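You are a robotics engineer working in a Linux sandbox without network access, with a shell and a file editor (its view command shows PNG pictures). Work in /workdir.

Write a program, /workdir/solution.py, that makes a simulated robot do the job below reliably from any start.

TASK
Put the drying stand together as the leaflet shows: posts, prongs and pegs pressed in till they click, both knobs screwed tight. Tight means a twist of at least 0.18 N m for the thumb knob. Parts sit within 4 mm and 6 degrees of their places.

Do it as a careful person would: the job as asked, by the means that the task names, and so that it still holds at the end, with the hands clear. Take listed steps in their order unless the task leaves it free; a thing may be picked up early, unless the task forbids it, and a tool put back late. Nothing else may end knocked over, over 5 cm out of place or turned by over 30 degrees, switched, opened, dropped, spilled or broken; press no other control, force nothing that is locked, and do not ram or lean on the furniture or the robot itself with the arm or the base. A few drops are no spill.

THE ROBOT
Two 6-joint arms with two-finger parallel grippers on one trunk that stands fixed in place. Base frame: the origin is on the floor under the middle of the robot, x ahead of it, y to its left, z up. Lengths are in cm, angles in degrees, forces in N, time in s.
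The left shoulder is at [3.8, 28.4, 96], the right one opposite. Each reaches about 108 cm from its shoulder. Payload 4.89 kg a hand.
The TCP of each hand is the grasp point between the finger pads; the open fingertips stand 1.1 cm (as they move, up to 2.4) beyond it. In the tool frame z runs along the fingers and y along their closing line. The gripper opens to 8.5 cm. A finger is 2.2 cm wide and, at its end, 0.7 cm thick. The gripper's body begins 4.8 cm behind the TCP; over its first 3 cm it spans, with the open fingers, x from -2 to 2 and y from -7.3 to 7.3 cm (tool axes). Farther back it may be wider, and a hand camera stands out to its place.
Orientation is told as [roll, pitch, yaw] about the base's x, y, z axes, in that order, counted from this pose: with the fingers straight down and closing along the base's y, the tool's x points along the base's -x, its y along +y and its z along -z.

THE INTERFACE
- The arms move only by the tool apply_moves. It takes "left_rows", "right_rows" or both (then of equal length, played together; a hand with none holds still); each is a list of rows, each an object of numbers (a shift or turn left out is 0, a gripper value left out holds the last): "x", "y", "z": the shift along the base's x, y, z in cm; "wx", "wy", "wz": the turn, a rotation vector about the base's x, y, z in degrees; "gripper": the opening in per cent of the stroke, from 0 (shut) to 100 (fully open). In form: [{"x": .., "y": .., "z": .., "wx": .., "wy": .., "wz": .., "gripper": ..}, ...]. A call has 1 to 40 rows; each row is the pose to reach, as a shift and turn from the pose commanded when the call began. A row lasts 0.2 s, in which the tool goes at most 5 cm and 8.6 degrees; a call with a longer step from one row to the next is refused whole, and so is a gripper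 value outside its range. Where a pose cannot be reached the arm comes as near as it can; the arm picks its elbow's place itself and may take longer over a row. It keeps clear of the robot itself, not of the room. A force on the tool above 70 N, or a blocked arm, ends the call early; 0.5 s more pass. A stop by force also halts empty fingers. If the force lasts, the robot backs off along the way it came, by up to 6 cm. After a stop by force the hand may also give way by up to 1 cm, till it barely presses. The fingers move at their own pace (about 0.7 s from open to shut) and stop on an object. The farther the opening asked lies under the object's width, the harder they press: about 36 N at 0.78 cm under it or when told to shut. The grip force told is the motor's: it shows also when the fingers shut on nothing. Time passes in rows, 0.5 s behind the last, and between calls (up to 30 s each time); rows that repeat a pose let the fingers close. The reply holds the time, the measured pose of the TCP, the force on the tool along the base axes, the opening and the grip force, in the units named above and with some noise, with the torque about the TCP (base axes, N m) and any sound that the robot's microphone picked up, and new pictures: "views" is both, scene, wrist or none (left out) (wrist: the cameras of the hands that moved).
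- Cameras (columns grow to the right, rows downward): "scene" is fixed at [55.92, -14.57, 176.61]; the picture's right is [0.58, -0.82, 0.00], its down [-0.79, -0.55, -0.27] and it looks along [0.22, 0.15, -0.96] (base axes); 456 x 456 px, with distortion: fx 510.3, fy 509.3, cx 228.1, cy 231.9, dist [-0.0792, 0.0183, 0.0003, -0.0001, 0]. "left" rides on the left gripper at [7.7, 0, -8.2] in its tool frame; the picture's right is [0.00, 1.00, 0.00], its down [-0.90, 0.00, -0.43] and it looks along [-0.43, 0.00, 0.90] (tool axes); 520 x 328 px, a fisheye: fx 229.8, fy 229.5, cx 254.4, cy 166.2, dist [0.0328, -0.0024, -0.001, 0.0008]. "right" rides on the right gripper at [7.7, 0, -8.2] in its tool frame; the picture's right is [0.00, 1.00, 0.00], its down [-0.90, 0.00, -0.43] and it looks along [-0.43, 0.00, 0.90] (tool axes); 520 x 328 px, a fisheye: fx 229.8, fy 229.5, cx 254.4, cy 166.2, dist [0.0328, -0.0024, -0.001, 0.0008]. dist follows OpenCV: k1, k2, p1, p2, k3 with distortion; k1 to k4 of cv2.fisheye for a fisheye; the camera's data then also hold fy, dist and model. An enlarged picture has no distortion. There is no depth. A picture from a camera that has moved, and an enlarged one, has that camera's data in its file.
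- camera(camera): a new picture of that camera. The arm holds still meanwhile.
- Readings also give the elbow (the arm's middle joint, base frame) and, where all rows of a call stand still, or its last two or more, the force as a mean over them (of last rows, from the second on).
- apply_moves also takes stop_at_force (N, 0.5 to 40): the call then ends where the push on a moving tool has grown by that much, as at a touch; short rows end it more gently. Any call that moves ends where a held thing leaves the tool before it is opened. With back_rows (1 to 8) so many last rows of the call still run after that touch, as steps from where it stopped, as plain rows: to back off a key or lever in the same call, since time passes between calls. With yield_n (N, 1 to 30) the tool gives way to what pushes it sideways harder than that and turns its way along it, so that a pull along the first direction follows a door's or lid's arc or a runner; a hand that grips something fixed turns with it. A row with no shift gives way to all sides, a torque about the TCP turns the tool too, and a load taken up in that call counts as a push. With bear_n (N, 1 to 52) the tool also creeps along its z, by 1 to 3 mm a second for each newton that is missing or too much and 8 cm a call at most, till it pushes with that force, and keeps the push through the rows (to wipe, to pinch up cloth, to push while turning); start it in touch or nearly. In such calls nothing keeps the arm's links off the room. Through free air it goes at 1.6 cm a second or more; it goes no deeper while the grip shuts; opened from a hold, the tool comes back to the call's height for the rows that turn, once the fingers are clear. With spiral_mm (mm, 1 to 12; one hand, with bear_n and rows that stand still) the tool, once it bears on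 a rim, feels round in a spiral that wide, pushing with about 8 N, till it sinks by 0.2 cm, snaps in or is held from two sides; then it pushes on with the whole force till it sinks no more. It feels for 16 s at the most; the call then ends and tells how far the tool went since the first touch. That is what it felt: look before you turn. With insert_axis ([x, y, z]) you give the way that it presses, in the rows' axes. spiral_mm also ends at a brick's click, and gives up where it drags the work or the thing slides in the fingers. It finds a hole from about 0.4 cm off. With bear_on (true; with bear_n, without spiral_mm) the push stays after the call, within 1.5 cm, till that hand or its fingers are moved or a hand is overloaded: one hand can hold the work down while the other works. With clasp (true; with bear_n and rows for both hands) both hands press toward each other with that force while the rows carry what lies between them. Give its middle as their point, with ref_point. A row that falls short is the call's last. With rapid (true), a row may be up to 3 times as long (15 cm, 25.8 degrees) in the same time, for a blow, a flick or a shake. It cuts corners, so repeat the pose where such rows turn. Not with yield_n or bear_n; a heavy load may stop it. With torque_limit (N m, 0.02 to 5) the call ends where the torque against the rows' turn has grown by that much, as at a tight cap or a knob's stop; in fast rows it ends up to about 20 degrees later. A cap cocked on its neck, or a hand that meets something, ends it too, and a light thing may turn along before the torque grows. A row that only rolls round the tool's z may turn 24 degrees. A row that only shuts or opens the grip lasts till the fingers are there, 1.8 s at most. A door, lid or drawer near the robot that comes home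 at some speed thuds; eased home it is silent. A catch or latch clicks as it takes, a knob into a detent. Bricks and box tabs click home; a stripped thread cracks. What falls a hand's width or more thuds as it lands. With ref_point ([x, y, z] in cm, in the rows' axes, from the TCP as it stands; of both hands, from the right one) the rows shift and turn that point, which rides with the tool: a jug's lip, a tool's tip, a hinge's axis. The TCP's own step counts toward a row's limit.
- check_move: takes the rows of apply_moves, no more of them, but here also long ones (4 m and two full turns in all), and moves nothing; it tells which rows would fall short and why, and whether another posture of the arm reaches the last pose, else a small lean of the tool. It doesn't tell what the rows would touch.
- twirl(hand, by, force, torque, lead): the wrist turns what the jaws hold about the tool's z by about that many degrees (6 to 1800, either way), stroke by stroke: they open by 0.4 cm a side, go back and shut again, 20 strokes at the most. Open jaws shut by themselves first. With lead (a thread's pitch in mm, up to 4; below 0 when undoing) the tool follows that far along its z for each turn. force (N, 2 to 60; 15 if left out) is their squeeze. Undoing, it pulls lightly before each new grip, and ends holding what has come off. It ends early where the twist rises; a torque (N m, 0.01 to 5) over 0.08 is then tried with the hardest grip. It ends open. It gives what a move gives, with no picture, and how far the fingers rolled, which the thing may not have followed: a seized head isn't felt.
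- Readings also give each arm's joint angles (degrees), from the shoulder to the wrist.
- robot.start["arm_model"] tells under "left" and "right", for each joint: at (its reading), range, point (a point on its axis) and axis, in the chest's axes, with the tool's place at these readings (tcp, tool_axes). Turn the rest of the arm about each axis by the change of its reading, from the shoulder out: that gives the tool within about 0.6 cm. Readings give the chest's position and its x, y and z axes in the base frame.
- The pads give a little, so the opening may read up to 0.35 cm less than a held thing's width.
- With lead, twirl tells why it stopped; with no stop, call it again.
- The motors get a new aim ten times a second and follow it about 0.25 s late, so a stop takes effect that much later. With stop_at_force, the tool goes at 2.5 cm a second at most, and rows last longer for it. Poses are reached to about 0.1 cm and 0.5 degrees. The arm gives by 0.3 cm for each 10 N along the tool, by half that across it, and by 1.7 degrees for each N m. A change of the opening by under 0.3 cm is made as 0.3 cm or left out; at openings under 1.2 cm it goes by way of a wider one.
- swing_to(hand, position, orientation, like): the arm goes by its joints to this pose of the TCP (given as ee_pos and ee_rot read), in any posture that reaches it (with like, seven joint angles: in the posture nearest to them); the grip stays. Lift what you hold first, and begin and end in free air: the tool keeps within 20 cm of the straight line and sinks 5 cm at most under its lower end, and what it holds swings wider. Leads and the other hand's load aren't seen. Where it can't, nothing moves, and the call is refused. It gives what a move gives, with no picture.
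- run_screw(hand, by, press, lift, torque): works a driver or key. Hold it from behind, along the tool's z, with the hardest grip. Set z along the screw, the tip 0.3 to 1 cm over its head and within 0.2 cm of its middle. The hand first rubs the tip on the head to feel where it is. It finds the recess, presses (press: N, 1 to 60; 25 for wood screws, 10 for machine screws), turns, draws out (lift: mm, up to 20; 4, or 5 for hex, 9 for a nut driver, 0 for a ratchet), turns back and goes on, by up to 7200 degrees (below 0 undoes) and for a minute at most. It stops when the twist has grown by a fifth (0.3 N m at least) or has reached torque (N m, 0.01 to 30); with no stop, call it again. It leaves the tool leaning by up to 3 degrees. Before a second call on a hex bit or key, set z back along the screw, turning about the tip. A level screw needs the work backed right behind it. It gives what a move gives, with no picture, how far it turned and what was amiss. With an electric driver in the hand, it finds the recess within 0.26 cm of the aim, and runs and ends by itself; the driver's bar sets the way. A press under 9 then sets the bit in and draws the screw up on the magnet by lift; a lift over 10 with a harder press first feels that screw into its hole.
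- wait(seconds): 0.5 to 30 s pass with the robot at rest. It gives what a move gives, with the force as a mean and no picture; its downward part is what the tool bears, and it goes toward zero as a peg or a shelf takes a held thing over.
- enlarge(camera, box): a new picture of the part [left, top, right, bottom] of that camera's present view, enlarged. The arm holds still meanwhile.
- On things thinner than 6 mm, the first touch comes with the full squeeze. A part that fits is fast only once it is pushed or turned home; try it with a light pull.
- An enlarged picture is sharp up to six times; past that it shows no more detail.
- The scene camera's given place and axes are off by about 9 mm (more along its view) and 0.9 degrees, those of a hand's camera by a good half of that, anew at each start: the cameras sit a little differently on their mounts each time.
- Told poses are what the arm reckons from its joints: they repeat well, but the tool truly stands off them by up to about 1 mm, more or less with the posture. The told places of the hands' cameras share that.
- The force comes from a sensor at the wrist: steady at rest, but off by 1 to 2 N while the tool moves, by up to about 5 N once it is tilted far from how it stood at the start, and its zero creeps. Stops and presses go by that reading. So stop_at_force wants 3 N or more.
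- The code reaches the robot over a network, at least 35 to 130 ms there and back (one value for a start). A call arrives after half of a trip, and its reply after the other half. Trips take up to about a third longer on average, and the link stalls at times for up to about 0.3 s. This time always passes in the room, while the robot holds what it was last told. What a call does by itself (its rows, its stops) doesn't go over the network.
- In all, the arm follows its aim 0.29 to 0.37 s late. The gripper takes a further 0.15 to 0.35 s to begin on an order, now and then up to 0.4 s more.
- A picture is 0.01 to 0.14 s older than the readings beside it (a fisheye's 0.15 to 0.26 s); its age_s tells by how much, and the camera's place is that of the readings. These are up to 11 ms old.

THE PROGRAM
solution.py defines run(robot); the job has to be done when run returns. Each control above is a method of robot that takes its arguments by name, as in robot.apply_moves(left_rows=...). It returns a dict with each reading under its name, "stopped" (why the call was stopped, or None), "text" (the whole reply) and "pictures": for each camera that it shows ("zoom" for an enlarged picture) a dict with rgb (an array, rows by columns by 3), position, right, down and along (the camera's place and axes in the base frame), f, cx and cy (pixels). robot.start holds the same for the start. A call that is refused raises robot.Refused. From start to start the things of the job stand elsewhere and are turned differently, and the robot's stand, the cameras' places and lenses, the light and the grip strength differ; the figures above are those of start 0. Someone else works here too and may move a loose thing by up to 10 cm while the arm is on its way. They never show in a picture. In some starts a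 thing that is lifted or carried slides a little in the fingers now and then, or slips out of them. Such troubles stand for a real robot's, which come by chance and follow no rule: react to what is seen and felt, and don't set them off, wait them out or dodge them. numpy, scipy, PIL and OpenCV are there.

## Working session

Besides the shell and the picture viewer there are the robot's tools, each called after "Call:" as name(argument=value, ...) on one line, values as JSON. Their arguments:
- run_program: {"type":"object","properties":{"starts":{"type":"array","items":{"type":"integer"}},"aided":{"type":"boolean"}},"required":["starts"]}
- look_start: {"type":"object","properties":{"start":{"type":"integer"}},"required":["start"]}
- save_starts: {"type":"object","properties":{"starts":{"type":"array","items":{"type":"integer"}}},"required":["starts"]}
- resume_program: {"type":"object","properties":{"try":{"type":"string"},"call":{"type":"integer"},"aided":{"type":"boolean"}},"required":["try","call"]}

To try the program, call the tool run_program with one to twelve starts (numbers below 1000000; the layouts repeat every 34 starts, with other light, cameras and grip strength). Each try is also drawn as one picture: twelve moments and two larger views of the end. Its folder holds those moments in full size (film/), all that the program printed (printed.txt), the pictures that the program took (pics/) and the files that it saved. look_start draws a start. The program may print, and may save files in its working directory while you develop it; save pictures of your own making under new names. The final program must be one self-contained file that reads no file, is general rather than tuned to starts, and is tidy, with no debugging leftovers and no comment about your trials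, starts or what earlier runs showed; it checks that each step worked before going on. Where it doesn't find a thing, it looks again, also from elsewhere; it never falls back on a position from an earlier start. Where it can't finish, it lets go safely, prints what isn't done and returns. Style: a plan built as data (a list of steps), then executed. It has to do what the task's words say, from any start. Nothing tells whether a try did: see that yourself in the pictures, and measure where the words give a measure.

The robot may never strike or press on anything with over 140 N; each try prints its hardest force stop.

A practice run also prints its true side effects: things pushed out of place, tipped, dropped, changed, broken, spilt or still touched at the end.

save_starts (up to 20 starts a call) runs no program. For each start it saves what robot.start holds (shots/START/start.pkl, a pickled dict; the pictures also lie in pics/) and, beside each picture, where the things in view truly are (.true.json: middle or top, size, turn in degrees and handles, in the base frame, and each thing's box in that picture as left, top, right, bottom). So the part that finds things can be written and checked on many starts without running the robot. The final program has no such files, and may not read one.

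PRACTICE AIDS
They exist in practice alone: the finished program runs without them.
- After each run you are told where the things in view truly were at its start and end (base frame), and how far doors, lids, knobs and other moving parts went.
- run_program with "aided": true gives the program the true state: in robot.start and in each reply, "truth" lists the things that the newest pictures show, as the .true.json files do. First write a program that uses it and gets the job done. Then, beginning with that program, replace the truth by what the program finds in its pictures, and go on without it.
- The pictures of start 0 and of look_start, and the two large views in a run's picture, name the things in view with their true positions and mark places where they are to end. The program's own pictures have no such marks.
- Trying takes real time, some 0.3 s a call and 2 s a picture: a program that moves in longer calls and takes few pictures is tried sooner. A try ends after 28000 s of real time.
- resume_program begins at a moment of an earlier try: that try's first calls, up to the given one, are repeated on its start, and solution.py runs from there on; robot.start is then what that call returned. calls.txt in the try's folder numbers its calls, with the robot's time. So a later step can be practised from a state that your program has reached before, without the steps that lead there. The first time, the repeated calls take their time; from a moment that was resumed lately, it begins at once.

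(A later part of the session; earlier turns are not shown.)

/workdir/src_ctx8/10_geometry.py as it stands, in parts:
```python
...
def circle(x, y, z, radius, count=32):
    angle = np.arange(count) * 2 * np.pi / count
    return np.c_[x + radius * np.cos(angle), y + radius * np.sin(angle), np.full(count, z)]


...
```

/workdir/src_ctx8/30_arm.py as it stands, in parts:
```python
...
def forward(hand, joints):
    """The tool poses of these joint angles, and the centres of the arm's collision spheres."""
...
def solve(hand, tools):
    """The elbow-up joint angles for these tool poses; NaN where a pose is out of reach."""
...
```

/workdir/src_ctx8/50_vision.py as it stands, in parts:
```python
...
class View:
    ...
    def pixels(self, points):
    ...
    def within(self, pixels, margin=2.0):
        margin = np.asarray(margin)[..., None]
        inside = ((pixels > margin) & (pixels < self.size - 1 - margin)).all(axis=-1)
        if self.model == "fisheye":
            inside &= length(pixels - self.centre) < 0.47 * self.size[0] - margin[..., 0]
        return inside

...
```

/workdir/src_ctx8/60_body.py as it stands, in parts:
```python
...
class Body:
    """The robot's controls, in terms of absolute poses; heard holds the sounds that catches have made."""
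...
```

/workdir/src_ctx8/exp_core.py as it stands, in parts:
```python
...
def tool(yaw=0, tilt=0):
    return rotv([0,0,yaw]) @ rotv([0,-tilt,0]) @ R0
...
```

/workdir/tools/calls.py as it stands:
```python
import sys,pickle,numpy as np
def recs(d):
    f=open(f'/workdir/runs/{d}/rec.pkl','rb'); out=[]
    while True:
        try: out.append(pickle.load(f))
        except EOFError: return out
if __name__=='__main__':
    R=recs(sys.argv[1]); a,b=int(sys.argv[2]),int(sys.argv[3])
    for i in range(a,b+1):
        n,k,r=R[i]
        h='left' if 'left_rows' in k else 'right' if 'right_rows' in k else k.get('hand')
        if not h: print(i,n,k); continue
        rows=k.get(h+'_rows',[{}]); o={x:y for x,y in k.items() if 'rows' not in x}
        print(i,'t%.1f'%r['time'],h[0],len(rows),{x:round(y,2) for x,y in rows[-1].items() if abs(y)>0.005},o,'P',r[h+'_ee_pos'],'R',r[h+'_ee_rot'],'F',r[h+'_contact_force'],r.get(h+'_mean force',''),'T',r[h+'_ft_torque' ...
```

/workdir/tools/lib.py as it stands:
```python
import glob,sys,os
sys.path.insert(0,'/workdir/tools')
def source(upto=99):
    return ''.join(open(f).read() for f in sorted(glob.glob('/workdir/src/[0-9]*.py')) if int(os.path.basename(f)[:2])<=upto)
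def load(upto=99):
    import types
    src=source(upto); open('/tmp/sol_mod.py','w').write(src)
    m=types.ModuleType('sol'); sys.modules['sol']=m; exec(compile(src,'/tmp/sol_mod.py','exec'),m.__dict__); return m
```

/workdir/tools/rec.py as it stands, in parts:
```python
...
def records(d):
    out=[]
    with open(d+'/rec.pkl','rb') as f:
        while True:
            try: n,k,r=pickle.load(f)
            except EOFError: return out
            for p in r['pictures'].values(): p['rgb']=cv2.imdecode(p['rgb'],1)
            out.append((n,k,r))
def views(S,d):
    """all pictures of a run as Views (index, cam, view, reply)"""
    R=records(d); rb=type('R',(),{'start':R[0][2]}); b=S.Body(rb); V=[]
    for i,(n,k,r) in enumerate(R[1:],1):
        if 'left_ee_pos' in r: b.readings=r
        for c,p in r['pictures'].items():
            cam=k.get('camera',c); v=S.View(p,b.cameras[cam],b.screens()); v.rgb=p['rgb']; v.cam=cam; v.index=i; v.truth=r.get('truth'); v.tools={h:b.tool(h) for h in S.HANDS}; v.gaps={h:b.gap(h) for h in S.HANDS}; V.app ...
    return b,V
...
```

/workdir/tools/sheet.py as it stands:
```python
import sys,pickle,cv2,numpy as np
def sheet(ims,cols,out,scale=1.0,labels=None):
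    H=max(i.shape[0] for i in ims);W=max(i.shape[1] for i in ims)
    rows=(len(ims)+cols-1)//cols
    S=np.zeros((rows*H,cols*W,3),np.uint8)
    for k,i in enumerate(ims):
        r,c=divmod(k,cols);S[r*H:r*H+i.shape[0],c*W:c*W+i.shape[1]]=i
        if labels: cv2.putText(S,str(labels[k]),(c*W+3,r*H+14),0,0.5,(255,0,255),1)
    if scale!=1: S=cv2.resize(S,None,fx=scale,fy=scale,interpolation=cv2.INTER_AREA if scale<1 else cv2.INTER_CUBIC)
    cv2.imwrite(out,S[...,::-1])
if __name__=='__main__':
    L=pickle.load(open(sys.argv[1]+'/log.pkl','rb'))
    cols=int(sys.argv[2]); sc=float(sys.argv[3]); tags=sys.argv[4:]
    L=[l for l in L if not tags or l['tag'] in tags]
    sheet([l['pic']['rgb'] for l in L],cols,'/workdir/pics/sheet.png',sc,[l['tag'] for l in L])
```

Call:
run_program(starts=[113,116,118,120,121,122,123,124,125,112,115,103], aided=true)

```text
start 113: the program ran to its end; ended at 378 s after 101 calls; force stops 0; side effects: none; picture: runs/024_start113/film.png
truly, at the start (base frame, cm): drying stand base middle [81.4, 15.9, 76.1], turned -93.0 degrees; cloth rail middle [76.2, -21.5, 76.4], turned -90.0 degrees; chopstick holder middle [81.3, -11.5, 79.2], turned 180.0 degrees; wooden post middle [87.7, -9.0, 84.3], turned -90.0 degrees; thumb knob middle [80.7, -18.2, 75.8], turned 175.0 degrees; wooden post middle [87.7, -14.0, 84.3], turned -90.0 degrees; thumb knob middle [69.1, -23.4, 75.0], turned -44.0 degrees; bottle prong middle [87.7, -19.0, 82.6], turned 180.0 degrees; bottle prong middle [87.7, -24.0, 82.6], turned 180.0 degrees; glass peg middle [87.7, -29.0, 79.8], turned 180.0 degrees; glass peg middle [87.7, -34.0, 79.8], turned 180.0 degrees
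truly, at the end (base frame, cm): drying stand base middle [81.4, 15.9, 76.1], turned -93.0 degrees; cloth rail middle [76.2, -21.5, 76.4], turned -90.0 degrees; chopstick holder middle [81.3, -11.5, 79.2], turned 180.0 degrees; wooden post middle [87.7, -9.0, 84.3], turned -90.0 degrees; thumb knob middle [80.7, -18.2, 75.8], turned 175.0 degrees; wooden post middle [87.7, -14.0, 84.3], turned -90.0 degrees; thumb knob middle [69.1, -23.4, 75.0], turned -44.0 degrees; bottle prong middle [87.7, -19.0, 82.6], turned 180.0 degrees; bottle prong middle [87.7, -24.0, 82.6], turned 180.0 degrees; glass peg middle [87.7, -29.0, 79.8], turned 180.0 degrees; glass peg middle [87.7, -34.0, 79.8], turned 180.0 degrees
Not done: post 1, post 2, rail, knob 1, knob 2, prong 1, prong 2, peg 1, peg 2, holder (stopped in row 12 (left hand): the arm was blocked (forearm on something outside); the commanded pose is now the measured one).
['92:stopped in row 12 (left hand): the arm was blocked', '134:stopped in row 12 (left hand): the arm was blocked', '173:stopped in row 13 (left hand): the arm was blocked', '212:stopped in row 13 (left hand): the arm was blocked', '253:stopped in row 13 (left hand): the arm was blocked', '294:stopped in row 13 (left hand): the arm was blocked', '336:stopped in row 13 (left hand): the arm was blocked', '375:stopped in row 12 (left hand): the arm was blocked'] wall 815 cpu 170

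start 116: the program ran to its end; ended at 1072 s after 474 calls; force stops 0; side effects: none; picture: runs/024_start116/film.png
truly, at the start (base frame, cm): drying stand base middle [75.3, 34.5, 76.1], turned -69.0 degrees; cloth rail middle [76.2, -1.5, 76.4], turned -90.0 degrees; chopstick holder middle [81.3, 8.5, 79.2], turned 180.0 degrees; wooden post middle [87.7, 11.0, 84.3], turned -90.0 degrees; thumb knob middle [68.9, 0.7, 75.0], turned -92.0 degrees; wooden post middle [87.7, 6.0, 84.3], turned -90.0 degrees; thumb knob middle [81.7, -13.5, 75.8], turned 180.0 degrees; bottle prong middle [87.7, 1.0, 82.6], turned 180.0 degrees; bottle prong middle [87.7, -4.0, 82.6], turned 180.0 degrees; glass peg middle [87.7, -9.0, 79.8], turned 180.0 degrees; glass peg middle [87.7, -14.0, 79.8], turned 180.0 degrees; yellow t-shirt middle [98.5, -30.8, 77.2], its own corners (two of the hem, then the upper outer ends) [[97.9, -22.9, 74.1], [98.8, -30.2, 74.1], [88.6, -35.7, 74.1], [106.1, -25.4, 74.1]], the middle of its top edge [96.1, -39.2, 74.5], 20% lying open; parts board middle [82.5, -1.5, 75.3], turned -90.0 degrees
truly, at the end (base frame, cm): drying stand base middle [75.6, 34.6, 76.1], turned -69.0 degrees; cloth rail middle [80.0, 36.2, 92.4], turned 111.0 degrees; chopstick holder middle [77.4, 21.1, 81.8], turned -170.0 degrees; wooden post middle [84.1, 25.0, 84.3], turned 21.0 degrees; thumb knob middle [84.1, 25.0, 94.0], turned 78.0 degrees; wooden post middle [75.6, 47.4, 84.3], turned -69.0 degrees; thumb knob middle [75.6, 47.4, 94.0], turned 0.0 degrees; bottle prong middle [67.9, 46.4, 83.4], turned -139.0 degrees; bottle prong middle [70.3, 40.1, 83.4], turned -149.0 degrees; glass peg middle [72.7, 33.7, 80.7],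 turned -129.0 degrees; glass peg middle [75.1, 27.3, 80.6], turned -149.0 degrees
The drying stand is put together.
[] wall 1889 cpu 66

start 118: the program ran to its end; ended at 115 s after 36 calls; force stops 0; side effects: none; picture: runs/024_start118/film.png
truly, at the start (base frame, cm): drying stand base middle [79.1, 24.9, 76.1], turned -87.0 degrees; cloth rail middle [76.2, -11.5, 76.4], turned -90.0 degrees; chopstick holder middle [81.3, -1.5, 79.2], turned 180.0 degrees; wooden post middle [87.7, 1.0, 84.3], turned -90.0 degrees; thumb knob middle [70.0, -8.6, 75.0], turned 105.0 degrees; wooden post middle [87.7, -4.0, 84.3], turned -90.0 degrees; thumb knob middle [68.8, -18.9, 75.0], turned 52.0 degrees; bottle prong middle [87.7, -9.0, 82.6], turned 180.0 degrees; bottle prong middle [87.7, -14.0, 82.6], turned 180.0 degrees; glass peg middle [87.7, -19.0, 79.8], turned 180.0 degrees; glass peg middle [87.7, -24.0, 79.8], turned 180.0 degrees
truly, at the end (base frame, cm): drying stand base middle [79.1, 24.9, 76.1], turned -87.0 degrees; cloth rail middle [76.2, -11.5, 76.4], turned -90.0 degrees; chopstick holder middle [81.3, -1.5, 79.2], turned 180.0 degrees; wooden post middle [87.7, 1.0, 84.3], turned -90.0 degrees; thumb knob middle [70.0, -8.6, 75.0], turned 105.0 degrees; wooden post middle [87.7, -4.0, 84.3], turned -90.0 degrees; thumb knob middle [68.8, -18.9, 75.0], turned 52.0 degrees; bottle prong middle [87.7, -9.0, 82.6], turned 180.0 degrees; bottle prong middle [87.7, -14.0, 82.6], turned 180.0 degrees; glass peg middle [87.7, -19.0, 79.8], turned 180.0 degrees; glass peg middle [87.7, -24.0, 79.8], turned 180.0 degrees; parts board middle [82.5, -11.5, 75.3], turned -90.0 degrees; drying stand leaflet middle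 [111.0, 13.6, 87.3], turned -105.0 degrees
re and before(*a, **k); r = f(*a, **k)
                                        ~^^^^^^^^^
  File "solution.py", line 1628, in confirm_board
    refine(dict.fromkeys([cell.base, *found], FIXED), [cell.scene], cell.things + found,
                          ^^^^^^^^^
  File "solution.py", line 1347, in base
    return self.all(BASE)[0]
           ~~~~~~~~~~~~~~^^^
IndexError: list index out of range

[] wall 309 cpu 51

start 120: the program ran to its end; ended at 1286 s after 525 calls; force stops 0; side effects: none; picture: runs/024_start120/film.png
truly, at the start (base frame, cm): drying stand base middle [79.3, 27.7, 76.1], turned 89.0 degrees; cloth rail middle [76.2, -11.5, 76.4], turned -90.0 degrees; chopstick holder middle [81.3, -1.5, 79.2], turned 180.0 degrees; wooden post middle [87.7, 1.0, 84.3], turned -90.0 degrees; thumb knob middle [82.8, -9.0, 75.8], turned 16.0 degrees; wooden post middle [87.7, -4.0, 84.3], turned -90.0 degrees; thumb knob middle [69.2, -6.2, 75.0], turned -65.0 degrees; bottle prong middle [87.7, -9.0, 82.6], turned 180.0 degrees; bottle prong middle [87.7, -14.0, 82.6], turned 180.0 degrees; glass peg middle [87.7, -19.0, 79.8], turned 180.0 degrees; glass peg middle [87.7, -24.0, 79.8], turned 180.0 degrees; parts board middle [82.5, -11.5, 75.3], turned -90.0 degrees; yellow t-shirt middle [98.5, -40.8, 77.2], its own corners (two of the hem, then the upper outer ends) [[97.9, -32.9, 74.1], [98.8, -40.2, 74.1], [88.6, -45.7, 74.1], [106.1, -35.4, 74.1]], the middle of its top edge [96.1, -49.2, 74.5], 20% lying open
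truly, at the end (base frame, cm): drying stand base middle [79.0, 27.5, 76.1], turned 89.0 degrees; cloth rail middle [74.3, 27.6, 92.4], turned 88.0 degrees; chopstick holder middle [82.4, 40.6, 81.8], turned -28.0 degrees; wooden post middle [74.7, 39.6, 84.3], turned -1.0 degrees; thumb knob middle [74.1, 15.6, 94.0], turned 93.0 degrees; wooden post middle [74.1, 15.6, 84.3], turned -91.0 degrees; thumb knob middle [74.7, 39.6, 94.0], turned 128.0 degrees; bottle prong middle [81.7, 13.6, 83.4], turned 78.0 degrees; bottle prong middle [81.9, 20.4, 83.4], turned 98.0 degrees; glass peg middle [82.0, 27.2, 80.7], turned 96.0 degrees; glass peg middle [82.2, 34.0, 80.7], turned 98.0 degrees
The drying stand is put together.
['413:the rail is not where it was'] wall 2359 cpu 228

start 121: the program ran to its end; ended at 729 s after 192 calls; force stops 0; side effects: none; picture: runs/024_start121/film.png
truly, at the start (base frame, cm): drying stand base middle [77.2, 30.3, 76.1], turned -80.0 degrees; cloth rail middle [76.2, -6.5, 76.4], turned -90.0 degrees; chopstick holder middle [81.3, 3.5, 79.2], turned 180.0 degrees; wooden post middle [87.7, 6.0, 84.3], turned -90.0 degrees; thumb knob middle [68.9, -14.5, 75.0], turned 154.0 degrees; wooden post middle [87.7, 1.0, 84.3], turned -90.0 degrees; thumb knob middle [81.6, -20.2, 75.8], turned 101.0 degrees; bottle prong middle [87.7, -4.0, 82.6], turned 180.0 degrees; bottle prong middle [87.7, -9.0, 82.6], turned 180.0 degrees; glass peg middle [87.7, -14.0, 79.8], turned 180.0 degrees; glass peg middle [87.7, -19.0, 79.8], turned 180.0 degrees; yellow t-shirt middle [98.5, -35.8, 77.2], its own corners (two of the hem, then the upper outer ends) [[97.9, -27.9, 74.1], [98.8, -35.2, 74.1], [88.6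, -40.7, 74.1], [106.1, -30.4, 74.1]], the middle of its top edge [96.1, -44.2, 74.5], 20% lying open; parts board middle [82.5, -6.5, 75.3], turned -90.0 degrees
truly, at the end (base frame, cm): drying stand base middle [77.2, 30.3, 76.1], turned -80.0 degrees; cloth rail middle [76.2, -6.5, 76.4], turned -90.0 degrees; chopstick holder middle [81.3, 3.5, 79.2], turned 180.0 degrees; wooden post middle [87.7, 6.0, 84.3], turned -90.0 degrees; thumb knob middle [68.9, -14.5, 75.0], turned 154.0 degrees; wooden post middle [87.7, 1.0, 84.3], turned -90.0 degrees; thumb knob middle [81.6, -20.2, 75.8], turned 101.0 degrees; bottle prong middle [87.7, -4.0, 82.6], turned 180.0 degrees; bottle prong middle [87.7, -9.0, 82.6], turned 180.0 degrees; glass peg middle [87.7, -14.0, 79.8], turned 180.0 degrees; glass peg middle [87.7, -19.0, 79.8], turned 180.0 degrees
Not done: post 1, post 2, rail, knob 1, knob 2, prong 1, prong 2, peg 1, peg 2, holder (the board is nowhere to be seen).
['236:the board is nowhere to be seen', '470:the board is nowhere to be seen', '722:the board is nowhere to be seen'] wall 1422 cpu 385

start 122: the program ran to its end; ended at 1168 s after 547 calls; force stops 0; side effects: none; picture: runs/024_start122/film.png
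truly, at the start (base frame, cm): drying stand base middle [83.4, 23.4, 76.1], turned -89.0 degrees; cloth rail middle [76.2, -11.5, 76.4], turned -90.0 degrees; chopstick holder middle [81.3, -1.5, 79.2], turned 180.0 degrees; wooden post middle [87.7, 1.0, 84.3], turned -90.0 degrees; thumb knob middle [69.2, -13.7, 75.0], turned 20.0 degrees; wooden post middle [87.7, -4.0, 84.3], turned -90.0 degrees; thumb knob middle [81.0, -7.5, 75.8], turned 104.0 degrees; bottle prong middle [87.7, -9.0, 82.6], turned 180.0 degrees; bottle prong middle [87.7, -14.0, 82.6], turned 180.0 degrees; glass peg middle [87.7, -19.0, 79.8], turned 180.0 degrees; glass peg middle [87.7, -24.0, 79.8], turned 180.0 degrees; parts board middle [82.5, -11.5, 75.3], turned -90.0 degrees
truly, at the end (base frame, cm): drying stand base middle [83.4, 23.5, 76.1], turned -89.0 degrees; cloth rail middle [88.0, 23.5, 92.4], turned -89.0 degrees; chopstick holder middle [80.8, 10.2, 81.8], turned -167.0 degrees; wooden post middle [88.3, 11.6, 84.3], turned 1.0 degrees; thumb knob middle [88.3, 11.6, 94.0], turned 92.0 degrees; wooden post middle [87.8, 35.6, 84.3], turned -89.0 degrees; thumb knob middle [87.8, 35.6, 94.0], turned -61.0 degrees; bottle prong middle [80.1, 37.2, 83.4], turned -149.0 degrees; bottle prong middle [80.3, 30.4, 83.4], turned -149.0 degrees; glass peg middle [80.5, 16.8, 80.7], turned -159.0 degrees; glass peg middle [80.4, 23.6, 80.6], turned -159.0 degrees
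The drying stand is put together.
['614:the knob is not where it was'] wall 1986 cpu 78

start 123: the program ran to its end; ended at 1242 s after 556 calls; force stops 0; side effects: none; picture: runs/024_start123/film.png
truly, at the start (base frame, cm): drying stand base middle [83.5, 30.0, 76.1], turned -90.0 degrees; cloth rail middle [76.2, -6.5, 76.4], turned -90.0 degrees; chopstick holder middle [82.1, 8.3, 79.2], turned -85.0 degrees; wooden post middle [87.7, 6.0, 84.3], turned -90.0 degrees; thumb knob middle [71.2, -7.4, 75.0], turned -104.0 degrees; wooden post middle [87.7, 1.0, 84.3], turned -90.0 degrees; thumb knob middle [65.5, -6.7, 75.0], turned 25.0 degrees; bottle prong middle [87.7, -4.0, 82.6], turned 180.0 degrees; bottle prong middle [87.7, -9.0, 82.6], turned 180.0 degrees; glass peg middle [87.7, -14.0, 79.8], turned 180.0 degrees; glass peg middle [87.7, -19.0, 79.8], turned 180.0 degrees; parts board middle [82.5, -6.5, 75.3], turned -90.0 degrees
truly, at the end (base frame, cm): drying stand base middle [83.7, 29.9, 76.1], turned -90.0 degrees; cloth rail middle [88.3, 29.9, 92.4], turned 90.0 degrees; chopstick holder middle [80.7, 16.7, 81.8], turned -77.0 degrees; wooden post middle [88.3, 17.9, 84.3], turned 0.0 degrees; thumb knob middle [88.3, 41.9, 94.0], turned 58.0 degrees; wooden post middle [88.3, 41.9, 84.3], turned -90.0 degrees; thumb knob middle [88.3, 17.9, 94.0], turned -166.0 degrees; bottle prong middle [80.7, 43.7, 83.4], turned -150.0 degrees; bottle prong middle [80.7, 36.9, 83.4], turned -150.0 degrees; glass peg middle [80.7, 30.1, 80.7], turned -150.0 degrees; glass peg middle [80.7, 23.3, 80.6], turned -160.0 degrees
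The drying stand is put together.
['247:the rail is not where it was'] wall 2136 cpu 86

start 124: the program ran to its end; ended at 1677 s after 472 calls; force stops 0; side effects: none; picture: runs/024_start124/film.png
truly, at the start (base frame, cm): drying stand base middle [80.8, 7.4, 76.1], turned -2.0 degrees; cloth rail middle [72.0, -32.3, 75.2], turned -111.0 degrees; chopstick holder middle [76.7, -6.9, 79.2], turned 16.0 degrees; wooden post middle [87.7, -9.0, 84.3], turned -90.0 degrees; thumb knob middle [82.1, -23.2, 75.8], turned -87.0 degrees; wooden post middle [87.7, -14.0, 84.3], turned -90.0 degrees; thumb knob middle [83.3, -35.9, 75.8], turned 115.0 degrees; bottle prong middle [87.7, -19.0, 82.6], turned 180.0 degrees; bottle prong middle [87.7, -24.0, 82.6], turned -180.0 degrees; glass peg middle [87.7, -29.0, 79.8], turned -180.0 degrees; glass peg middle [87.7, -34.0, 79.8], turned -180.0 degrees; parts board middle [82.5, -21.5, 75.3], turned -90.0 degrees
truly, at the end (base frame, cm): drying stand base middle [80.8, 7.4, 76.1], turned -2.0 degrees; cloth rail middle [72.0, -32.3, 75.2], turned -111.0 degrees; chopstick holder middle [76.7, -6.9, 79.2], turned 16.0 degrees; wooden post middle [87.7, -9.0, 84.3], turned -90.0 degrees; thumb knob middle [82.1, -23.2, 75.8], turned -87.0 degrees; wooden post middle [87.7, -14.0, 84.3], turned -90.0 degrees; thumb knob middle [83.3, -35.9, 75.8], turned 115.0 degrees; bottle prong middle [87.7, -19.0, 82.6], turned 180.0 degrees; bottle prong middle [87.7, -24.0, 82.6], turned -180.0 degrees; glass peg middle [87.7, -29.0, 79.8], turned -180.0 degrees; glass peg middle [87.7, -34.0, 79.8], turned -180.0 degrees
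Not done: post 1, post 2, rail, knob 1, knob 2, prong 1, prong 2, peg 1, peg 2, holder (stopped in row 11 (left hand): the arm was blocked (forearm on something outside); the commanded pose is now the measured one).
['217:stopped in row 11 (left hand): the arm was blocked', '428:stopped in row 12 (left hand): the arm was blocked', '647:stopped in row 11 (left hand): the arm was blocked', '863:stopped in row 12 (left hand): the arm was blocked', '1073:stopped in row 12 (left hand): the arm was blocked', '1268:stopped in row 12 (left hand): the arm was blocked', '1481:stopped in row 12 (left hand): the arm was blocked', '1673:stopped in row 11 (left hand): the arm was blocked'] wall 2856 cpu 839

start 125: the program ran to its end; ended at 2241 s after 819 calls; force stops 0; side effects: none; picture: runs/024_start125/film.png
truly, at the start (base frame, cm): drying stand base middle [81.0, 23.4, 76.1], turned -85.0 degrees; cloth rail middle [70.0, -9.9, 75.0], turned 103.0 degrees; chopstick holder middle [81.3, -1.5, 79.2], turned 180.0 degrees; wooden post middle [87.7, 1.0, 84.3], turned -90.0 degrees; thumb knob middle [79.9, -13.1, 75.8], turned -15.0 degrees; wooden post middle [87.7, -4.0, 84.3], turned -90.0 degrees; thumb knob middle [71.4, -27.8, 75.0], turned 6.0 degrees; bottle prong middle [87.7, -9.0, 82.6], turned 180.0 degrees; bottle prong middle [87.7, -14.0, 82.6], turned 180.0 degrees; glass peg middle [87.7, -19.0, 79.8], turned 180.0 degrees; glass peg middle [87.7, -24.0, 79.8], turned 180.0 degrees; parts board middle [82.5, -11.5, 75.3], turned -90.0 degrees
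truly, at the end (base frame, cm): drying stand base middle [81.1, 23.3, 76.1], turned -85.0 degrees; cloth rail middle [85.8, 23.6, 92.4], turned 95.0 degrees; chopstick holder middle [81.3, -1.5, 79.2], turned -179.0 degrees; wooden post middle [86.8, 11.8, 84.3], turned 5.0 degrees; thumb knob middle [86.8, 11.8, 94.0], turned 68.0 degrees; wooden post middle [84.7, 35.7, 84.3], turned -85.0 degrees; thumb knob middle [84.7, 35.7, 94.0], turned 156.0 degrees; bottle prong middle [77.0, 36.8, 83.4], turned -155.0 degrees; bottle prong middle [77.5, 30.0, 83.4], turned -145.0 degrees; glass peg middle [78.7, 16.5, 80.6], turned -155.0 degrees; glass peg middle [78.1, 23.3, 80.7], turned -165.0 degrees
Not done: holder (the fingers have missed the holder).
['237:the board is nowhere to be seen', '463:the board is nowhere to be seen', '1744:no way to take the holder to its place', '1803:the holder is not where it was', '1856:no way to take the holder to its place', '1923:the holder is not where it was', '1975:the holder is not where it was', '2056:the holder is not where it was'] wall 3771 cpu 571

start 112: the program ran to its end; ended at 1509 s after 415 calls; force stops 0; side effects: none; picture: runs/024_start112/film.png
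truly, at the start (base frame, cm): drying stand base middle [87.8, 14.3, 76.1], turned -90.0 degrees; cloth rail middle [75.1, -21.6, 75.0], turned 102.0 degrees; chopstick holder middle [86.3, -11.5, 79.2], turned -180.0 degrees; wooden post middle [92.7, -9.0, 84.3], turned -90.0 degrees; thumb knob middle [83.1, -20.9, 75.8], turned -107.0 degrees; wooden post middle [92.7, -14.0, 84.3], turned -90.0 degrees; thumb knob middle [84.0, -34.6, 75.8], turned -91.0 degrees; bottle prong middle [92.7, -19.0, 82.6], turned -180.0 degrees; bottle prong middle [92.7, -24.0, 82.6], turned -180.0 degrees; glass peg middle [92.7, -29.0, 79.8], turned -180.0 degrees; glass peg middle [92.7, -34.0, 79.8], turned -180.0 degrees
truly, at the end (base frame, cm): drying stand base middle [87.8, 14.3, 76.1], turned -90.0 degrees; cloth rail middle [75.1, -21.6, 75.0], turned 102.0 degrees; chopstick holder middle [86.3, -11.5, 79.2], turned -180.0 degrees; wooden post middle [92.7, -9.0, 84.3], turned -90.0 degrees; thumb knob middle [83.1, -20.9, 75.8], turned -107.0 degrees; wooden post middle [92.7, -14.0, 84.3], turned -90.0 degrees; thumb knob middle [84.0, -34.6, 75.8], turned -91.0 degrees; bottle prong middle [92.7, -19.0, 82.6], turned -180.0 degrees; bottle prong middle [92.7, -24.0, 82.6], turned -180.0 degrees; glass peg middle [92.7, -29.0, 79.8], turned -180.0 degrees; glass peg middle [92.7, -34.0, 79.8], turned -180.0 degrees
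Not done: post 1, post 2, rail, knob 1, knob 2, prong 1, prong 2, peg 1, peg 2, holder (the board is nowhere to be seen).
['525:stopped in row 12 (left hand): the arm was blocked', '725:stopped in row 11 (left hand): the arm was blocked', '909:stopped in row 12 (left hand): the arm was blocked', '1099:stopped in row 13 (left hand): the arm was blocked', '1296:stopped in row 12 (left hand): the arm was blocked', '1493:the board is nowhere to be seen'] wall 2614 cpu 768

start 115: the program ran to its end; ended at 1311 s after 600 calls; force stops 0; side effects: none; picture: runs/024_start115/film.png
truly, at the start (base frame, cm): drying stand base middle [76.1, 29.0, 76.1], turned -94.0 degrees; cloth rail middle [71.9, -13.8, 75.1], turned -86.0 degrees; chopstick holder middle [81.3, -1.5, 79.2], turned -180.0 degrees; wooden post middle [87.7, 1.0, 84.3], turned -90.0 degrees; thumb knob middle [82.5, -7.3, 75.8], turned -77.0 degrees; wooden post middle [87.7, -4.0, 84.3], turned -90.0 degrees; thumb knob middle [80.8, -21.8, 75.8], turned -153.0 degrees; bottle prong middle [87.7, -9.0, 82.6], turned -180.0 degrees; bottle prong middle [87.7, -14.0, 82.6], turned -180.0 degrees; glass peg middle [87.7, -19.0, 79.8], turned -180.0 degrees; glass peg middle [87.7, -24.0, 79.8], turned -180.0 degrees; parts board middle [82.5, -11.5, 75.3], turned -90.0 degrees
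truly, at the end (base frame, cm): drying stand base middle [76.1, 28.9, 76.1], turned -94.0 degrees; cloth rail middle [80.7, 28.5, 92.4], turned 86.0 degrees; chopstick holder middle [72.2, 16.0, 81.8], turned -174.0 degrees; wooden post middle [79.8, 16.6, 84.3], turned -4.0 degrees; thumb knob middle [81.5, 40.6, 94.0], turned -122.0 degrees; wooden post middle [81.5, 40.6, 84.3], turned -94.0 degrees; thumb knob middle [79.8, 16.6, 94.0], turned -13.0 degrees; bottle prong middle [74.1, 42.9, 83.4], turned -144.0 degrees; bottle prong middle [73.6, 36.1, 83.4], turned -145.0 degrees; glass peg middle [73.1, 29.3, 80.6], turned -135.0 degrees; glass peg middle [72.6, 22.5, 80.7], turned -151.0 degrees
The drying stand is put together.
['253:the hand has not got round the rail', '687:stopped in row 9 (left hand): the held thing left '] wall 2220 cpu 102

start 103: the program ran to its end; ended at 1204 s after 543 calls; force stops 0; side effects: none; picture: runs/024_start103/film.png
truly, at the start (base frame, cm): drying stand base middle [81.2, 21.5, 76.1], turned -89.0 degrees; cloth rail middle [76.2, -16.5, 76.4], turned -90.0 degrees; chopstick holder middle [81.3, -6.5, 79.2], turned 180.0 degrees; wooden post middle [87.7, -4.0, 84.3], turned -90.0 degrees; thumb knob middle [81.7, -16.2, 75.8], turned -160.0 degrees; wooden post middle [87.7, -9.0, 84.3], turned -90.0 degrees; thumb knob middle [65.6, -12.8, 75.0], turned 133.0 degrees; bottle prong middle [87.7, -14.0, 82.6], turned 180.0 degrees; bottle prong middle [87.7, -19.0, 82.6], turned 180.0 degrees; glass peg middle [87.7, -24.0, 79.8], turned 180.0 degrees; glass peg middle [87.7, -29.0, 79.8], turned 180.0 degrees; parts board middle [82.5, -16.5, 75.3], turned -90.0 degrees
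truly, at the end (base frame, cm): drying stand base middle [81.3, 21.5, 76.1], turned -89.0 degrees; cloth rail middle [85.9, 21.4, 92.4], turned 90.0 degrees; chopstick holder middle [78.5, 8.2, 81.8], turned -179.0 degrees; wooden post middle [86.0, 9.5, 84.3], turned -179.0 degrees; thumb knob middle [85.8, 33.5, 94.0], turned -76.0 degrees; wooden post middle [85.8, 33.5, 84.3], turned -90.0 degrees; thumb knob middle [86.0, 9.5, 94.0], turned -57.0 degrees; bottle prong middle [78.1, 35.2, 83.4], turned -149.0 degrees; bottle prong middle [78.2, 28.4, 83.4], turned -149.0 degrees; glass peg middle [78.4, 14.8, 80.7], turned -149.0 degrees; glass peg middle [78.3, 21.6, 80.7], turned -172.0 degrees
The drying stand is put together.
['269:stopped in row 5 (left hand): the held thing left '] wall 2032 cpu 76
```

```bash
cd /workdir; for s in 113 118 121 124 112 125; do echo "=== $s"; head -14 runs/024_start$s/log.txt | cut -c1-230; done
```

```text
=== 113
2 t4 == post 1
5 t9  review []
22 t50 found base(81.35,15.74,74.00 y-92.8 t0.0) T[81.4, 15.9, 76.1] z74.0 y-93 t0 q [0.34 0.26 0.19 0.74 0.73]
26 t73   board [0.75 0.54 0.68 0.75 0.92 0.91 0.88 0.81 0.12 0.45 0.04 0.00 0.00 0.00 0.00 0.00]
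30 t92 !! None stopped in row 12 (left hand): the arm was blocked (forearm on something outside); the commanded pose is now the measured one
30 t92 TROUBLE stopped in row 12 (left hand): the arm was blocked (forearm on something outside); the commanded pose is now the measured one
30 t92 == post 1
32 t95   gone? base 0.33
32 t95  review [base]
36 t116   board [0.76 0.55 0.68 0.77 0.92 0.91 0.86 0.84 0.11 0.44 0.02 0.01 0.00 0.00 0.00 0.00]
40 t135 !! None stopped in row 12 (left hand): the arm was blocked (forearm on something outside); the commanded pose is now the measured one
40 t135 TROUBLE stopped in row 12 (left hand): the arm was blocked (forearm on something outside); the commanded pose is now the measured one
40 t135 == post 1
42 t138   gone? base 0.33
=== 118
2 t4 == post 1
5 t9  review []
22 t49 found base(79.07,24.93,74.00 y-87.4 t0.0) T[79.1, 24.9, 76.1] z74.0 y-87 t0 q [0.26 0.32 0.19 0.80 0.80]
26 t72   board [0.81 0.61 0.84 0.91 0.87 0.92 0.89 0.86 0.07 0.20 0.11 0.03 0.13 0.02 0.00 0.00]
30 t88   board [0.82 0.62 0.80 0.90 0.92 0.91 0.90 0.87 0.09 0.14 0.00 0.15 0.16 0.09 0.00 0.00]
32 t94   gone? base 0.01
32 t94  review []
36 t115 Traceback (most recent call last):
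  File "solution.py", line 2399, in run
    try: _resume(REC) if robot.start.get('time', 0) > 1 else _run(REC)
                                                             ~~~~^^^^^
  File "solution.py", line 2297, in run
    trouble = persist(attempt, cell, step)
  File "solution.py", line 2285, in persist
=== 121
2 t4 == post 1
5 t9  review []
22 t50 found base(77.21,30.37,74.00 y-80.1 t0.0) T[77.2, 30.3, 76.1] z74.0 y-80 t0 q [0.26 0.33 0.25 0.78 0.78]
26 t71   board [0.75 0.56 0.83 0.91 0.82 0.88 0.76 0.68 0.05 0.01 0.25 0.08 0.01 0.06 0.00 0.00]
30 t88   board [0.80 0.60 0.85 0.94 0.87 0.90 0.84 0.85 0.10 0.33 0.01 0.02 0.02 0.02 0.00 0.00]
34 t96   board [0.06 0.23 0.01 0.00 0.00 0.00 0.00 0.00 0.02 0.10 0.00 0.00 0.00 0.00 0.00 0.00]
36 t100   gone? base 0.14
36 t100  review []
40 t120   board [0.79 0.58 0.83 0.92 0.89 0.91 0.85 0.81 0.06 0.01 0.22 0.07 0.02 0.09 0.00 0.00]
44 t135   board [0.79 0.59 0.86 0.94 0.87 0.89 0.83 0.81 0.08 0.07 0.05 0.21 0.11 0.07 0.00 0.00]
48 t143   board [0.04 0.11 0.05 0.01 0.00 0.00 0.00 0.00 0.03 0.11 0.03 0.01 0.00 0.00 0.00 0.00]
54 t167   board [0.05 0.16 0.03 0.02 0.00 0.02 0.00 0.00 0.07 0.24 0.00 0.00 0.06 0.00 0.00 0.00]
60 t190   board [0.08 0.22 0.26 0.00 0.00 0.00 0.00 0.00 0.08 0.26 0.01 0.02 0.00 0.03 0.00 0.00]
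67 t236 TROUBLE the board is nowhere to be seen
=== 124
2 t4 == post 1
5 t9  review []
22 t50 found base(80.73,7.55,74.00 y-1.6 t0.0) T[80.8, 7.4, 76.1] z74.0 y-2 t0 q [0.33 0.22 0.25 0.80 0.78]
26 t72   board [0.78 0.48 0.91 0.94 0.91 0.88 0.82 0.84 0.09 0.34 0.01 0.02 0.00 0.00 0.00 0.00]
30 t87   board [0.04 0.14 0.02 0.02 0.00 0.00 0.00 0.00 0.02 0.02 0.07 0.07 0.00 0.00 0.00 0.00]
32 t91   gone? base 0.09
32 t91  review []
36 t111   board [0.75 0.44 0.87 0.94 0.89 0.86 0.82 0.79 0.08 0.30 0.02 0.01 0.00 0.00 0.00 0.00]
40 t125   board [0.04 0.12 0.00 0.06 0.00 0.00 0.00 0.00 0.05 0.12 0.07 0.01 0.00 0.00 0.00 0.00]
46 t147   board [0.76 0.48 0.69 0.92 0.93 0.90 0.86 0.87 0.05 0.11 0.00 0.15 0.00 0.00 0.00 0.00]
52 t169   board [0.72 0.43 0.73 0.89 0.89 0.88 0.79 0.81 0.07 0.27 0.04 0.00 0.00 0.00 0.00 0.00]
60 t218 !! None stopped in row 11 (left hand): the arm was blocked (forearm on something outside); the commanded pose is now the measured one
60 t218 TROUBLE stopped in row 11 (left hand): the arm was blocked (forearm on something outside); the commanded pose is now the measured one
60 t218 == post 1
=== 112
2 t3 == post 1
5 t9  review []
22 t51 found base(87.87,14.31,74.00 y-90.4 t0.0) T[87.8, 14.3, 76.1] z74.0 y-90 t0 q [0.35 0.33 0.27 0.78 0.78]
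26 t74   board [0.14 0.39 0.16 0.03 0.03 0.09 0.00 0.00 0.22 0.34 0.00 0.88 0.00 0.87 0.00 0.87]
26 t74 found board(87.60,-21.41,74.00 y-89.7 t0.0) T[87.5, -21.5, 75.3] z74.0 y-90 t0 q [0.88 0.00 0.87 0.00 0.87]
32 t100  measure rail(74.88,-26.50,74.94 y102.2 t0.0) -> [0.50 rail(75.91,-23.91,74.48 y102.6 t25.7)]
32 t100 found rail(75.91,-23.91,74.48 y102.6 t25.7) T[75.1, -21.6, 75.0] z74.0 y102 t26 q [0.29 0.41 0.50 0.50 0.49]
38 t114  measure holder(83.03,-5.01,74.89 y0.3 t0.1) -> [0.23 holder(83.59,-3.34,74.84 y16.9 t6.4)]
44 t125  measure holder(86.41,-16.52,74.82 y0.0 t0.1) -> [0.35 holder(87.65,-14.62,75.63 y0.8 t23.0)]
50 t137  measure holder(89.80,-5.37,74.85 y-0.1 t0.2) -> [0.17 holder(91.52,-3.78,76.60 y12.3 t0.0)]
56 t179  measure holder(90.97,-17.34,80.13 y87.9 t90.0) -> [0.20 holder(91.19,-15.53,79.30 y83.1 t90.0)]
56 t179  measure holder(94.42,-17.33,77.56 y0.1 t0.1) -> [0.21 holder(97.10,-16.14,76.60 y16.1 t0.0)]
62 t192  measure holder(90.12,-5.22,77.47 y-90.9 t90.0) -> [0.35 holder(82.59,-7.69,77.43 y97.6 t65.1)]
68 t204  measure holder(67.43,-42.03,77.54 y90.0 t90.0) -> [0.22 holder(67.53,-39.24,76.70 y90.2 t90.0)]
=== 125
2 t4 == post 1
5 t10  review []
22 t50 found base(80.92,23.33,74.00 y-85.0 t0.0) T[81.0, 23.4, 76.1] z74.0 y-85 t0 q [0.27 0.35 0.24 0.78 0.76]
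26 t73   board [0.80 0.60 0.75 0.87 0.90 0.87 0.91 0.90 0.09 0.33 0.00 0.00 0.00 0.01 0.00 0.02]
30 t91   board [0.79 0.62 0.80 0.84 0.91 0.90 0.88 0.89 0.10 0.36 0.00 0.03 0.00 0.00 0.00 0.00]
34 t100   board [0.03 0.04 0.03 0.01 0.02 0.07 0.00 0.00 0.03 0.01 0.00 0.02 0.15 0.04 0.00 0.00]
36 t105   gone? base 0.23
36 t105  review [base]
40 t127   board [0.77 0.57 0.70 0.81 0.87 0.87 0.90 0.90 0.09 0.34 0.00 0.03 0.00 0.00 0.00 0.02]
44 t143   board [0.77 0.53 0.69 0.78 0.91 0.90 0.90 0.91 0.07 0.27 0.00 0.02 0.00 0.00 0.00 0.02]
48 t152   board [0.08 0.21 0.03 0.02 0.01 0.11 0.00 0.00 0.09 0.22 0.01 0.10 0.17 0.06 0.00 0.00]
54 t174   board [0.05 0.22 0.01 0.00 0.00 0.00 0.00 0.00 0.06 0.16 0.13 0.01 0.00 0.00 0.00 0.01]
62 t212   board [0.05 0.14 0.06 0.04 0.00 0.00 0.00 0.00 0.03 0.10 0.04 0.04 0.00 0.00 0.00 0.00]
67 t237 TROUBLE the board is nowhere to be seen
```

```bash
cd /workdir; python tools/calls.py 024_start113 26 31 | cut -c1-260; python tools/calls.py 024_start124 57 60 | cut -c1-260;  cat tools/st.py tools/t41.py
```

```text
26 camera {'camera': 'right'}
27 t86.2 r 15 {'x': -34.51, 'y': -28.96, 'z': 7.8, 'wx': 4.28, 'wy': 19.69, 'wz': 24.25} {} P [42.01, -46.96, 108.05] R [-0.2, -0.1, 0.1] F [1.4, 0.0, 0.5]  T [0.0, 0.2, 0.0] g 3.14  
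28 t89.2 l 11 {'x': 30.5, 'y': 1.26, 'z': -6.55, 'wx': 8.55, 'wy': -18.76, 'wz': 48.51} {} P [72.52, 48.22, 101.41] R [-0.1, -20.0, 49.3] F [-0.3, -0.1, 0.8]  T [-0.02, -0.01, 0.0] g 3.14  
29 camera {'camera': 'left'}
30 t92.1 l 14 {'x': -1.33, 'y': 8.37, 'wz': -80.0} {} P [71.45, 54.62, 100.88] R [-1.2, -15.9, -15.1] F [-0.7, -0.6, 0.4]  T [0.1, -0.09, 0.03] g 3.14  stopped in row 12 (left hand): the arm was blocked (forearm 
31 t95.1 l 11 {'x': -29.45, 'y': -7.62, 'z': 7.12, 'wx': 3.28, 'wy': 15.65, 'wz': 15.17} {} P [41.98, 47.11, 107.99] R [0.1, -0.3, 0.3] F [0.7, -0.9, 0.5]  T [0.14, 0.1, 0.01] g 3.14  
57 camera {'camera': 'left'}
58 t214.8 l 12 {'x': -10.09, 'y': 28.79, 'z': 0.28, 'wx': 6.06, 'wy': -20.19, 'wz': 63.48} {} P [76.54, 48.59, 101.36] R [0.0, -20.3, 48.7] F [1.8, -0.4, 0.2]  T [0.05, 0.24, 0.08] g 3.16  
59 camera {'camera': 'left'}
60 t217.7 l 14 {'x': -1.29, 'y': 8.37, 'wz': -80.0} {} P [75.62, 54.76, 100.81] R [-0.9, -15.5, -11.7] F [1.2, -0.1, 0.5]  T [0.01, 0.2, -0.02] g 3.16  stopped in row 11 (left hand): the arm was blocked (forearm 
from rec import *
import pickle
def states(d):
    out=[]
    with open(d+'/state.pkl','rb') as f:
        while True:
            try: out.append(pickle.load(f))
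            except EOFError: return out
def things_of(S,st): return [S.Thing(getattr(S,n),p,g,s) for n,p,g,s in st['things']]
def setup(S,d,n):
    """body, views and things as at the last snapshot up to call n"""
    d='/workdir/runs/'+d
    st=[s for s in states(d) if s['n']<=n][-1]
    b,V=views(S,d)
    for k,(m,g) in st['cams'].items(): b.cameras[k].mount=m.copy()
    return b,V,things_of(S,st),st
def F(S,x): return '%s(%.2f,%.2f,%.2f y%.1f t%.1f)' % (x.shape.name, *x.pose[:3, 3], S.heading(x.pose), S.lean(x.pose))
# t41.py RUN n_state call... : overlay the state's things on pictures
from st import *
S=load(); run=sys.argv[1]; ims=[]; lab=[]
b,V=views(S,'/workdir/runs/'+run); ST=states('/workdir/runs/'+run)
for a in sys.argv[2:]:
    n=int(a); v=[v for v in V if v.index==n][0]
    st=([s for s in ST if s['n']>n] or ST[-1:])[0]; T=things_of(S,st)
    for k,(m,g) in st['cams'].items(): b.cameras[k].mount=m.copy()
    for h,i in st['held'].items():
        if T[i].grip is not None: T[i].pose=v.tools[h]@S.inverse(T[i].grip)
    ims.append(overlay(S,v,T,None,1 if v.model!='fisheye' else 1.3)); lab.append(a)
sheet(ims,3,'/workdir/pics/sheet.png',1,lab)
```

View /workdir/runs/024_start113/film.png

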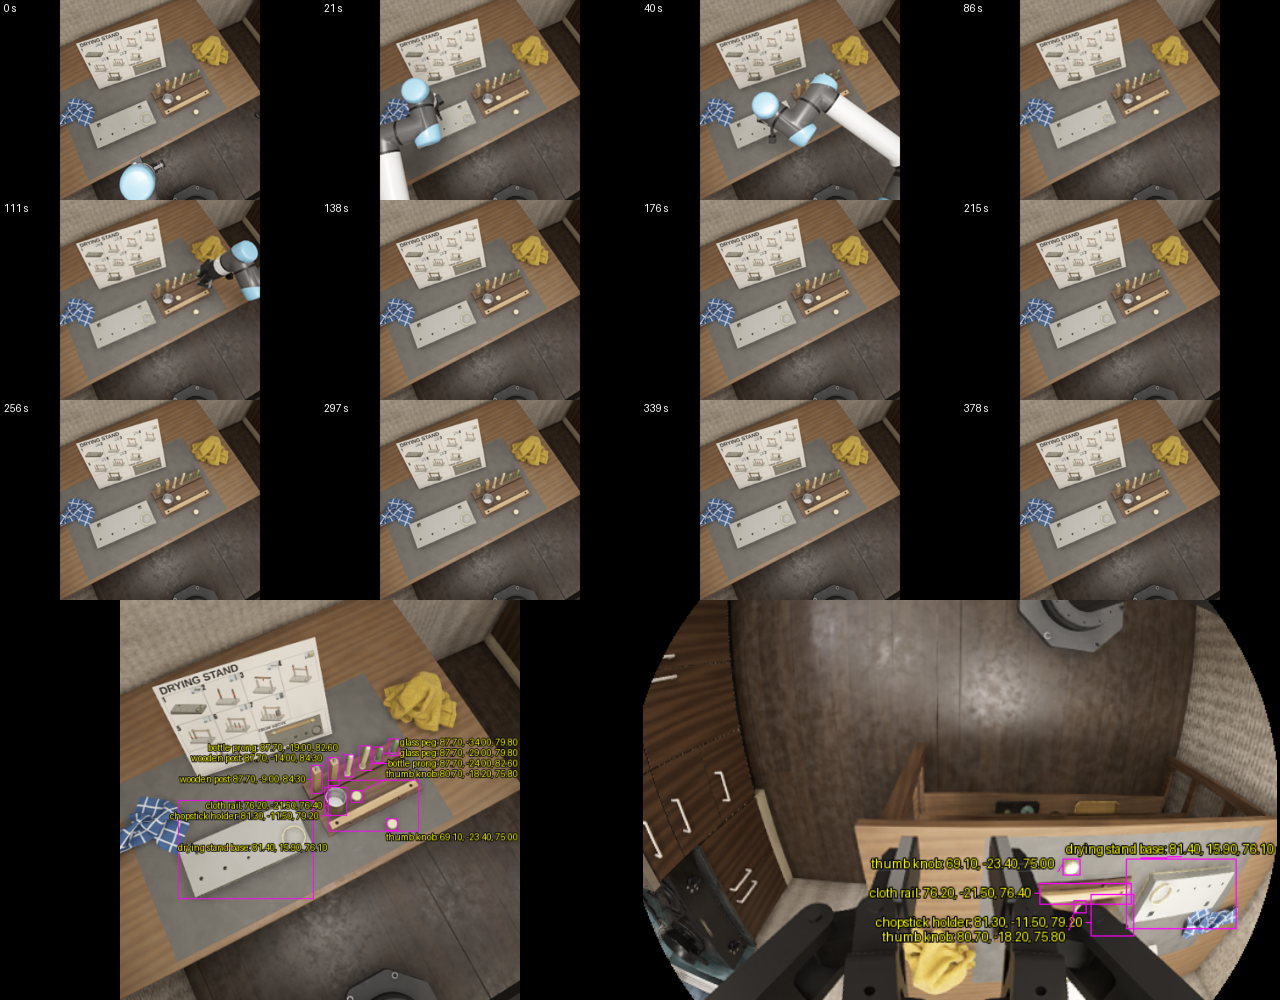

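```bash
cd /workdir/tools; cat rec.py; cat > t48.py <<'EOF'
from st import *
S=load()
import glob
for d in ['024_start113','024_start124','024_start112']:
    k=0
    for i,(name,kw,r) in enumerate(records('/workdir/runs/'+d)):
        if r.get('stopped') and 'blocked' in r['stopped']:
            q=np.array(r['left_joint angles']); b=S.Body.__new__(S.Body); b.readings=r
            t=b.tool('left'); j=S.solve('left',t); c=S.forward('left',j)[1][0]
            m=(c[:,1]+S.ARM_RADII); o=np.argsort(-m)[:3]
            print(d,i,q,r['left_elbow'],[(int(a),c[a].round(1).tolist(),round(m[a],1)) for a in o]); k+=1
            if k==2: break
EOF
python t48.py
```

```text
from lib import *
import pickle,cv2,numpy as np
from sheet import sheet
def records(d):
    out=[]
    with open(d+'/rec.pkl','rb') as f:
        while True:
            try: n,k,r=pickle.load(f)
            except EOFError: return out
            for p in r['pictures'].values(): p['rgb']=cv2.imdecode(p['rgb'],1)
            out.append((n,k,r))
def views(S,d):
    """all pictures of a run as Views (index, cam, view, reply)"""
    R=records(d); rb=type('R',(),{'start':R[0][2]}); b=S.Body(rb); V=[]
    for i,(n,k,r) in enumerate(R[1:],1):
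        if 'left_ee_pos' in r: b.readings=r
        for c,p in r['pictures'].items():
            cam=k.get('camera',c); v=S.View(p,b.cameras[cam],b.screens()); v.rgb=p['rgb']; v.cam=cam; v.index=i; v.truth=r.get('truth'); v.tools={h:b.tool(h) for h in S.HANDS}; v.gaps={h:b.gap(h) for h in S.HANDS}; V.append(v)
    return b,V
def overlay(S,v,things,only=None,scale=1,col=(255,0,255),crop=None):
    im=cv2.resize(v.rgb,None,fx=scale,fy=scale,interpolation=cv2.INTER_CUBIC); U=[]
    for t in only or things:
        far=S.length(t.middle-v.eye)
        e=S.visible_outline(t,v,things,max(5*far/v.focal[0]/scale,t.shape.girth/200))
        if len(e):
            u=(v.pixels(S.place(t.pose,e.points))+.5)*scale-.5; U.append(u)
            for x,y in u: cv2.circle(im,(int(round(x)),int(round(y))),0,col,-1)
    if crop and U:
        c=np.vstack(U); c=((c.min(0)+c.max(0))/2).astype(int); x=max(0,min(c[0]-crop//2,im.shape[1]-crop)); y=max(0,min(c[1]-crop//2,im.shape[0]-crop)); im=im[y:y+crop,x:x+crop]
    return im
024_start113 30 [-26.8  18.1   0.   93.2 122.4  78.5 -41. ] [18.11, 47.3, 136.4] [(9, [49.0, 67.1, 122.2], np.float64(73.1)), (6, [50.4, 64.4, 122.2], np.float64(70.4)), (5, [44.9, 61.6, 124.6], np.float64(67.6))]
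024_start113 40 [-25.9  17.8   0.   93.9 123.   78.2 -42.2] [17.98, 47.1, 136.51] [(9, [49.2, 66.3, 121.9], np.float64(72.3)), (6, [50.5, 63.6, 121.9], np.float64(69.6)), (5, [45.0, 60.9, 124.4], np.float64(66.9))]
024_start124 60 [-24.7  23.3   0.   86.  121.4  80.2 -35.5] [21.6, 48.39, 135.0] [(9, [53.6, 67.2, 122.0], np.float64(73.2)), (6, [54.9, 64.5, 122.0], np.float64(70.5)), (5, [49.3, 61.9, 124.2], np.float64(67.9))]
024_start124 117 [-23.8  23.    0.   86.7 121.5  78.8 -41.3] [21.49, 48.09, 135.1] [(9, [53.7, 66.4, 121.9], np.float64(72.4)), (6, [55.0, 63.6, 121.9], np.float64(69.6)), (5, [49.3, 61.1, 124.1], np.float64(67.1))]
024_start112 147 [-28.2  15.1   0.   97.2 123.2  77.8 -43. ] [16.1, 46.59, 137.0] [(9, [46.3, 67.0, 122.2], np.float64(73.0)), (6, [47.7, 64.4, 122.2], np.float64(70.4)), (5, [42.4, 61.5, 124.6], np.float64(67.5))]
024_start112 199 [-23.8  25.8   0.   82.3 120.1  80.3 -34.9] [23.21, 48.8, 134.31] [(9, [55.8, 67.2, 122.1], np.float64(73.2)), (6, [57.1, 64.5, 122.1], np.float64(70.5)), (5, [51.4, 62.0, 124.2], np.float64(68.0))]
```

```bash
cd /workdir/tools; cat > t49.py <<'EOF'
from st import *
S=load(); ims=[]; lab=[]
for d,ns in (('024_start113',(29,)),('024_start116',(8,)),('024_start124',(57,)),('024_start116',(5,))):
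    b,V=views(S,'/workdir/runs/'+d)
    for n in ns:
        v=min(V,key=lambda v:abs(v.index-n)); im=cv2.resize(v.rgb,None,fx=1.3,fy=1.3)
        for y,col in ((60,(255,0,0)),(70,(0,255,0)),(80,(0,0,255)),(90,(255,255,0)),(-60,(255,0,0)),(-70,(0,255,0)),(-80,(0,0,255)),(-90,(255,255,0))):
            for z in (74,):
                u=v.pixels(np.c_[np.linspace(61,122,40),np.full(40,y),np.full(40,z)])
                for x,yy in u[v.within(u)]*1.3: cv2.circle(im,(int(x),int(yy)),1,col,-1)
        ims.append(im); lab.append('%s %d %s'%(d,v.index,v.cam))
sheet(ims,2,'/workdir/pics/sheet.png',1,lab)
EOF
python t49.py
```

```text
(no output)
```

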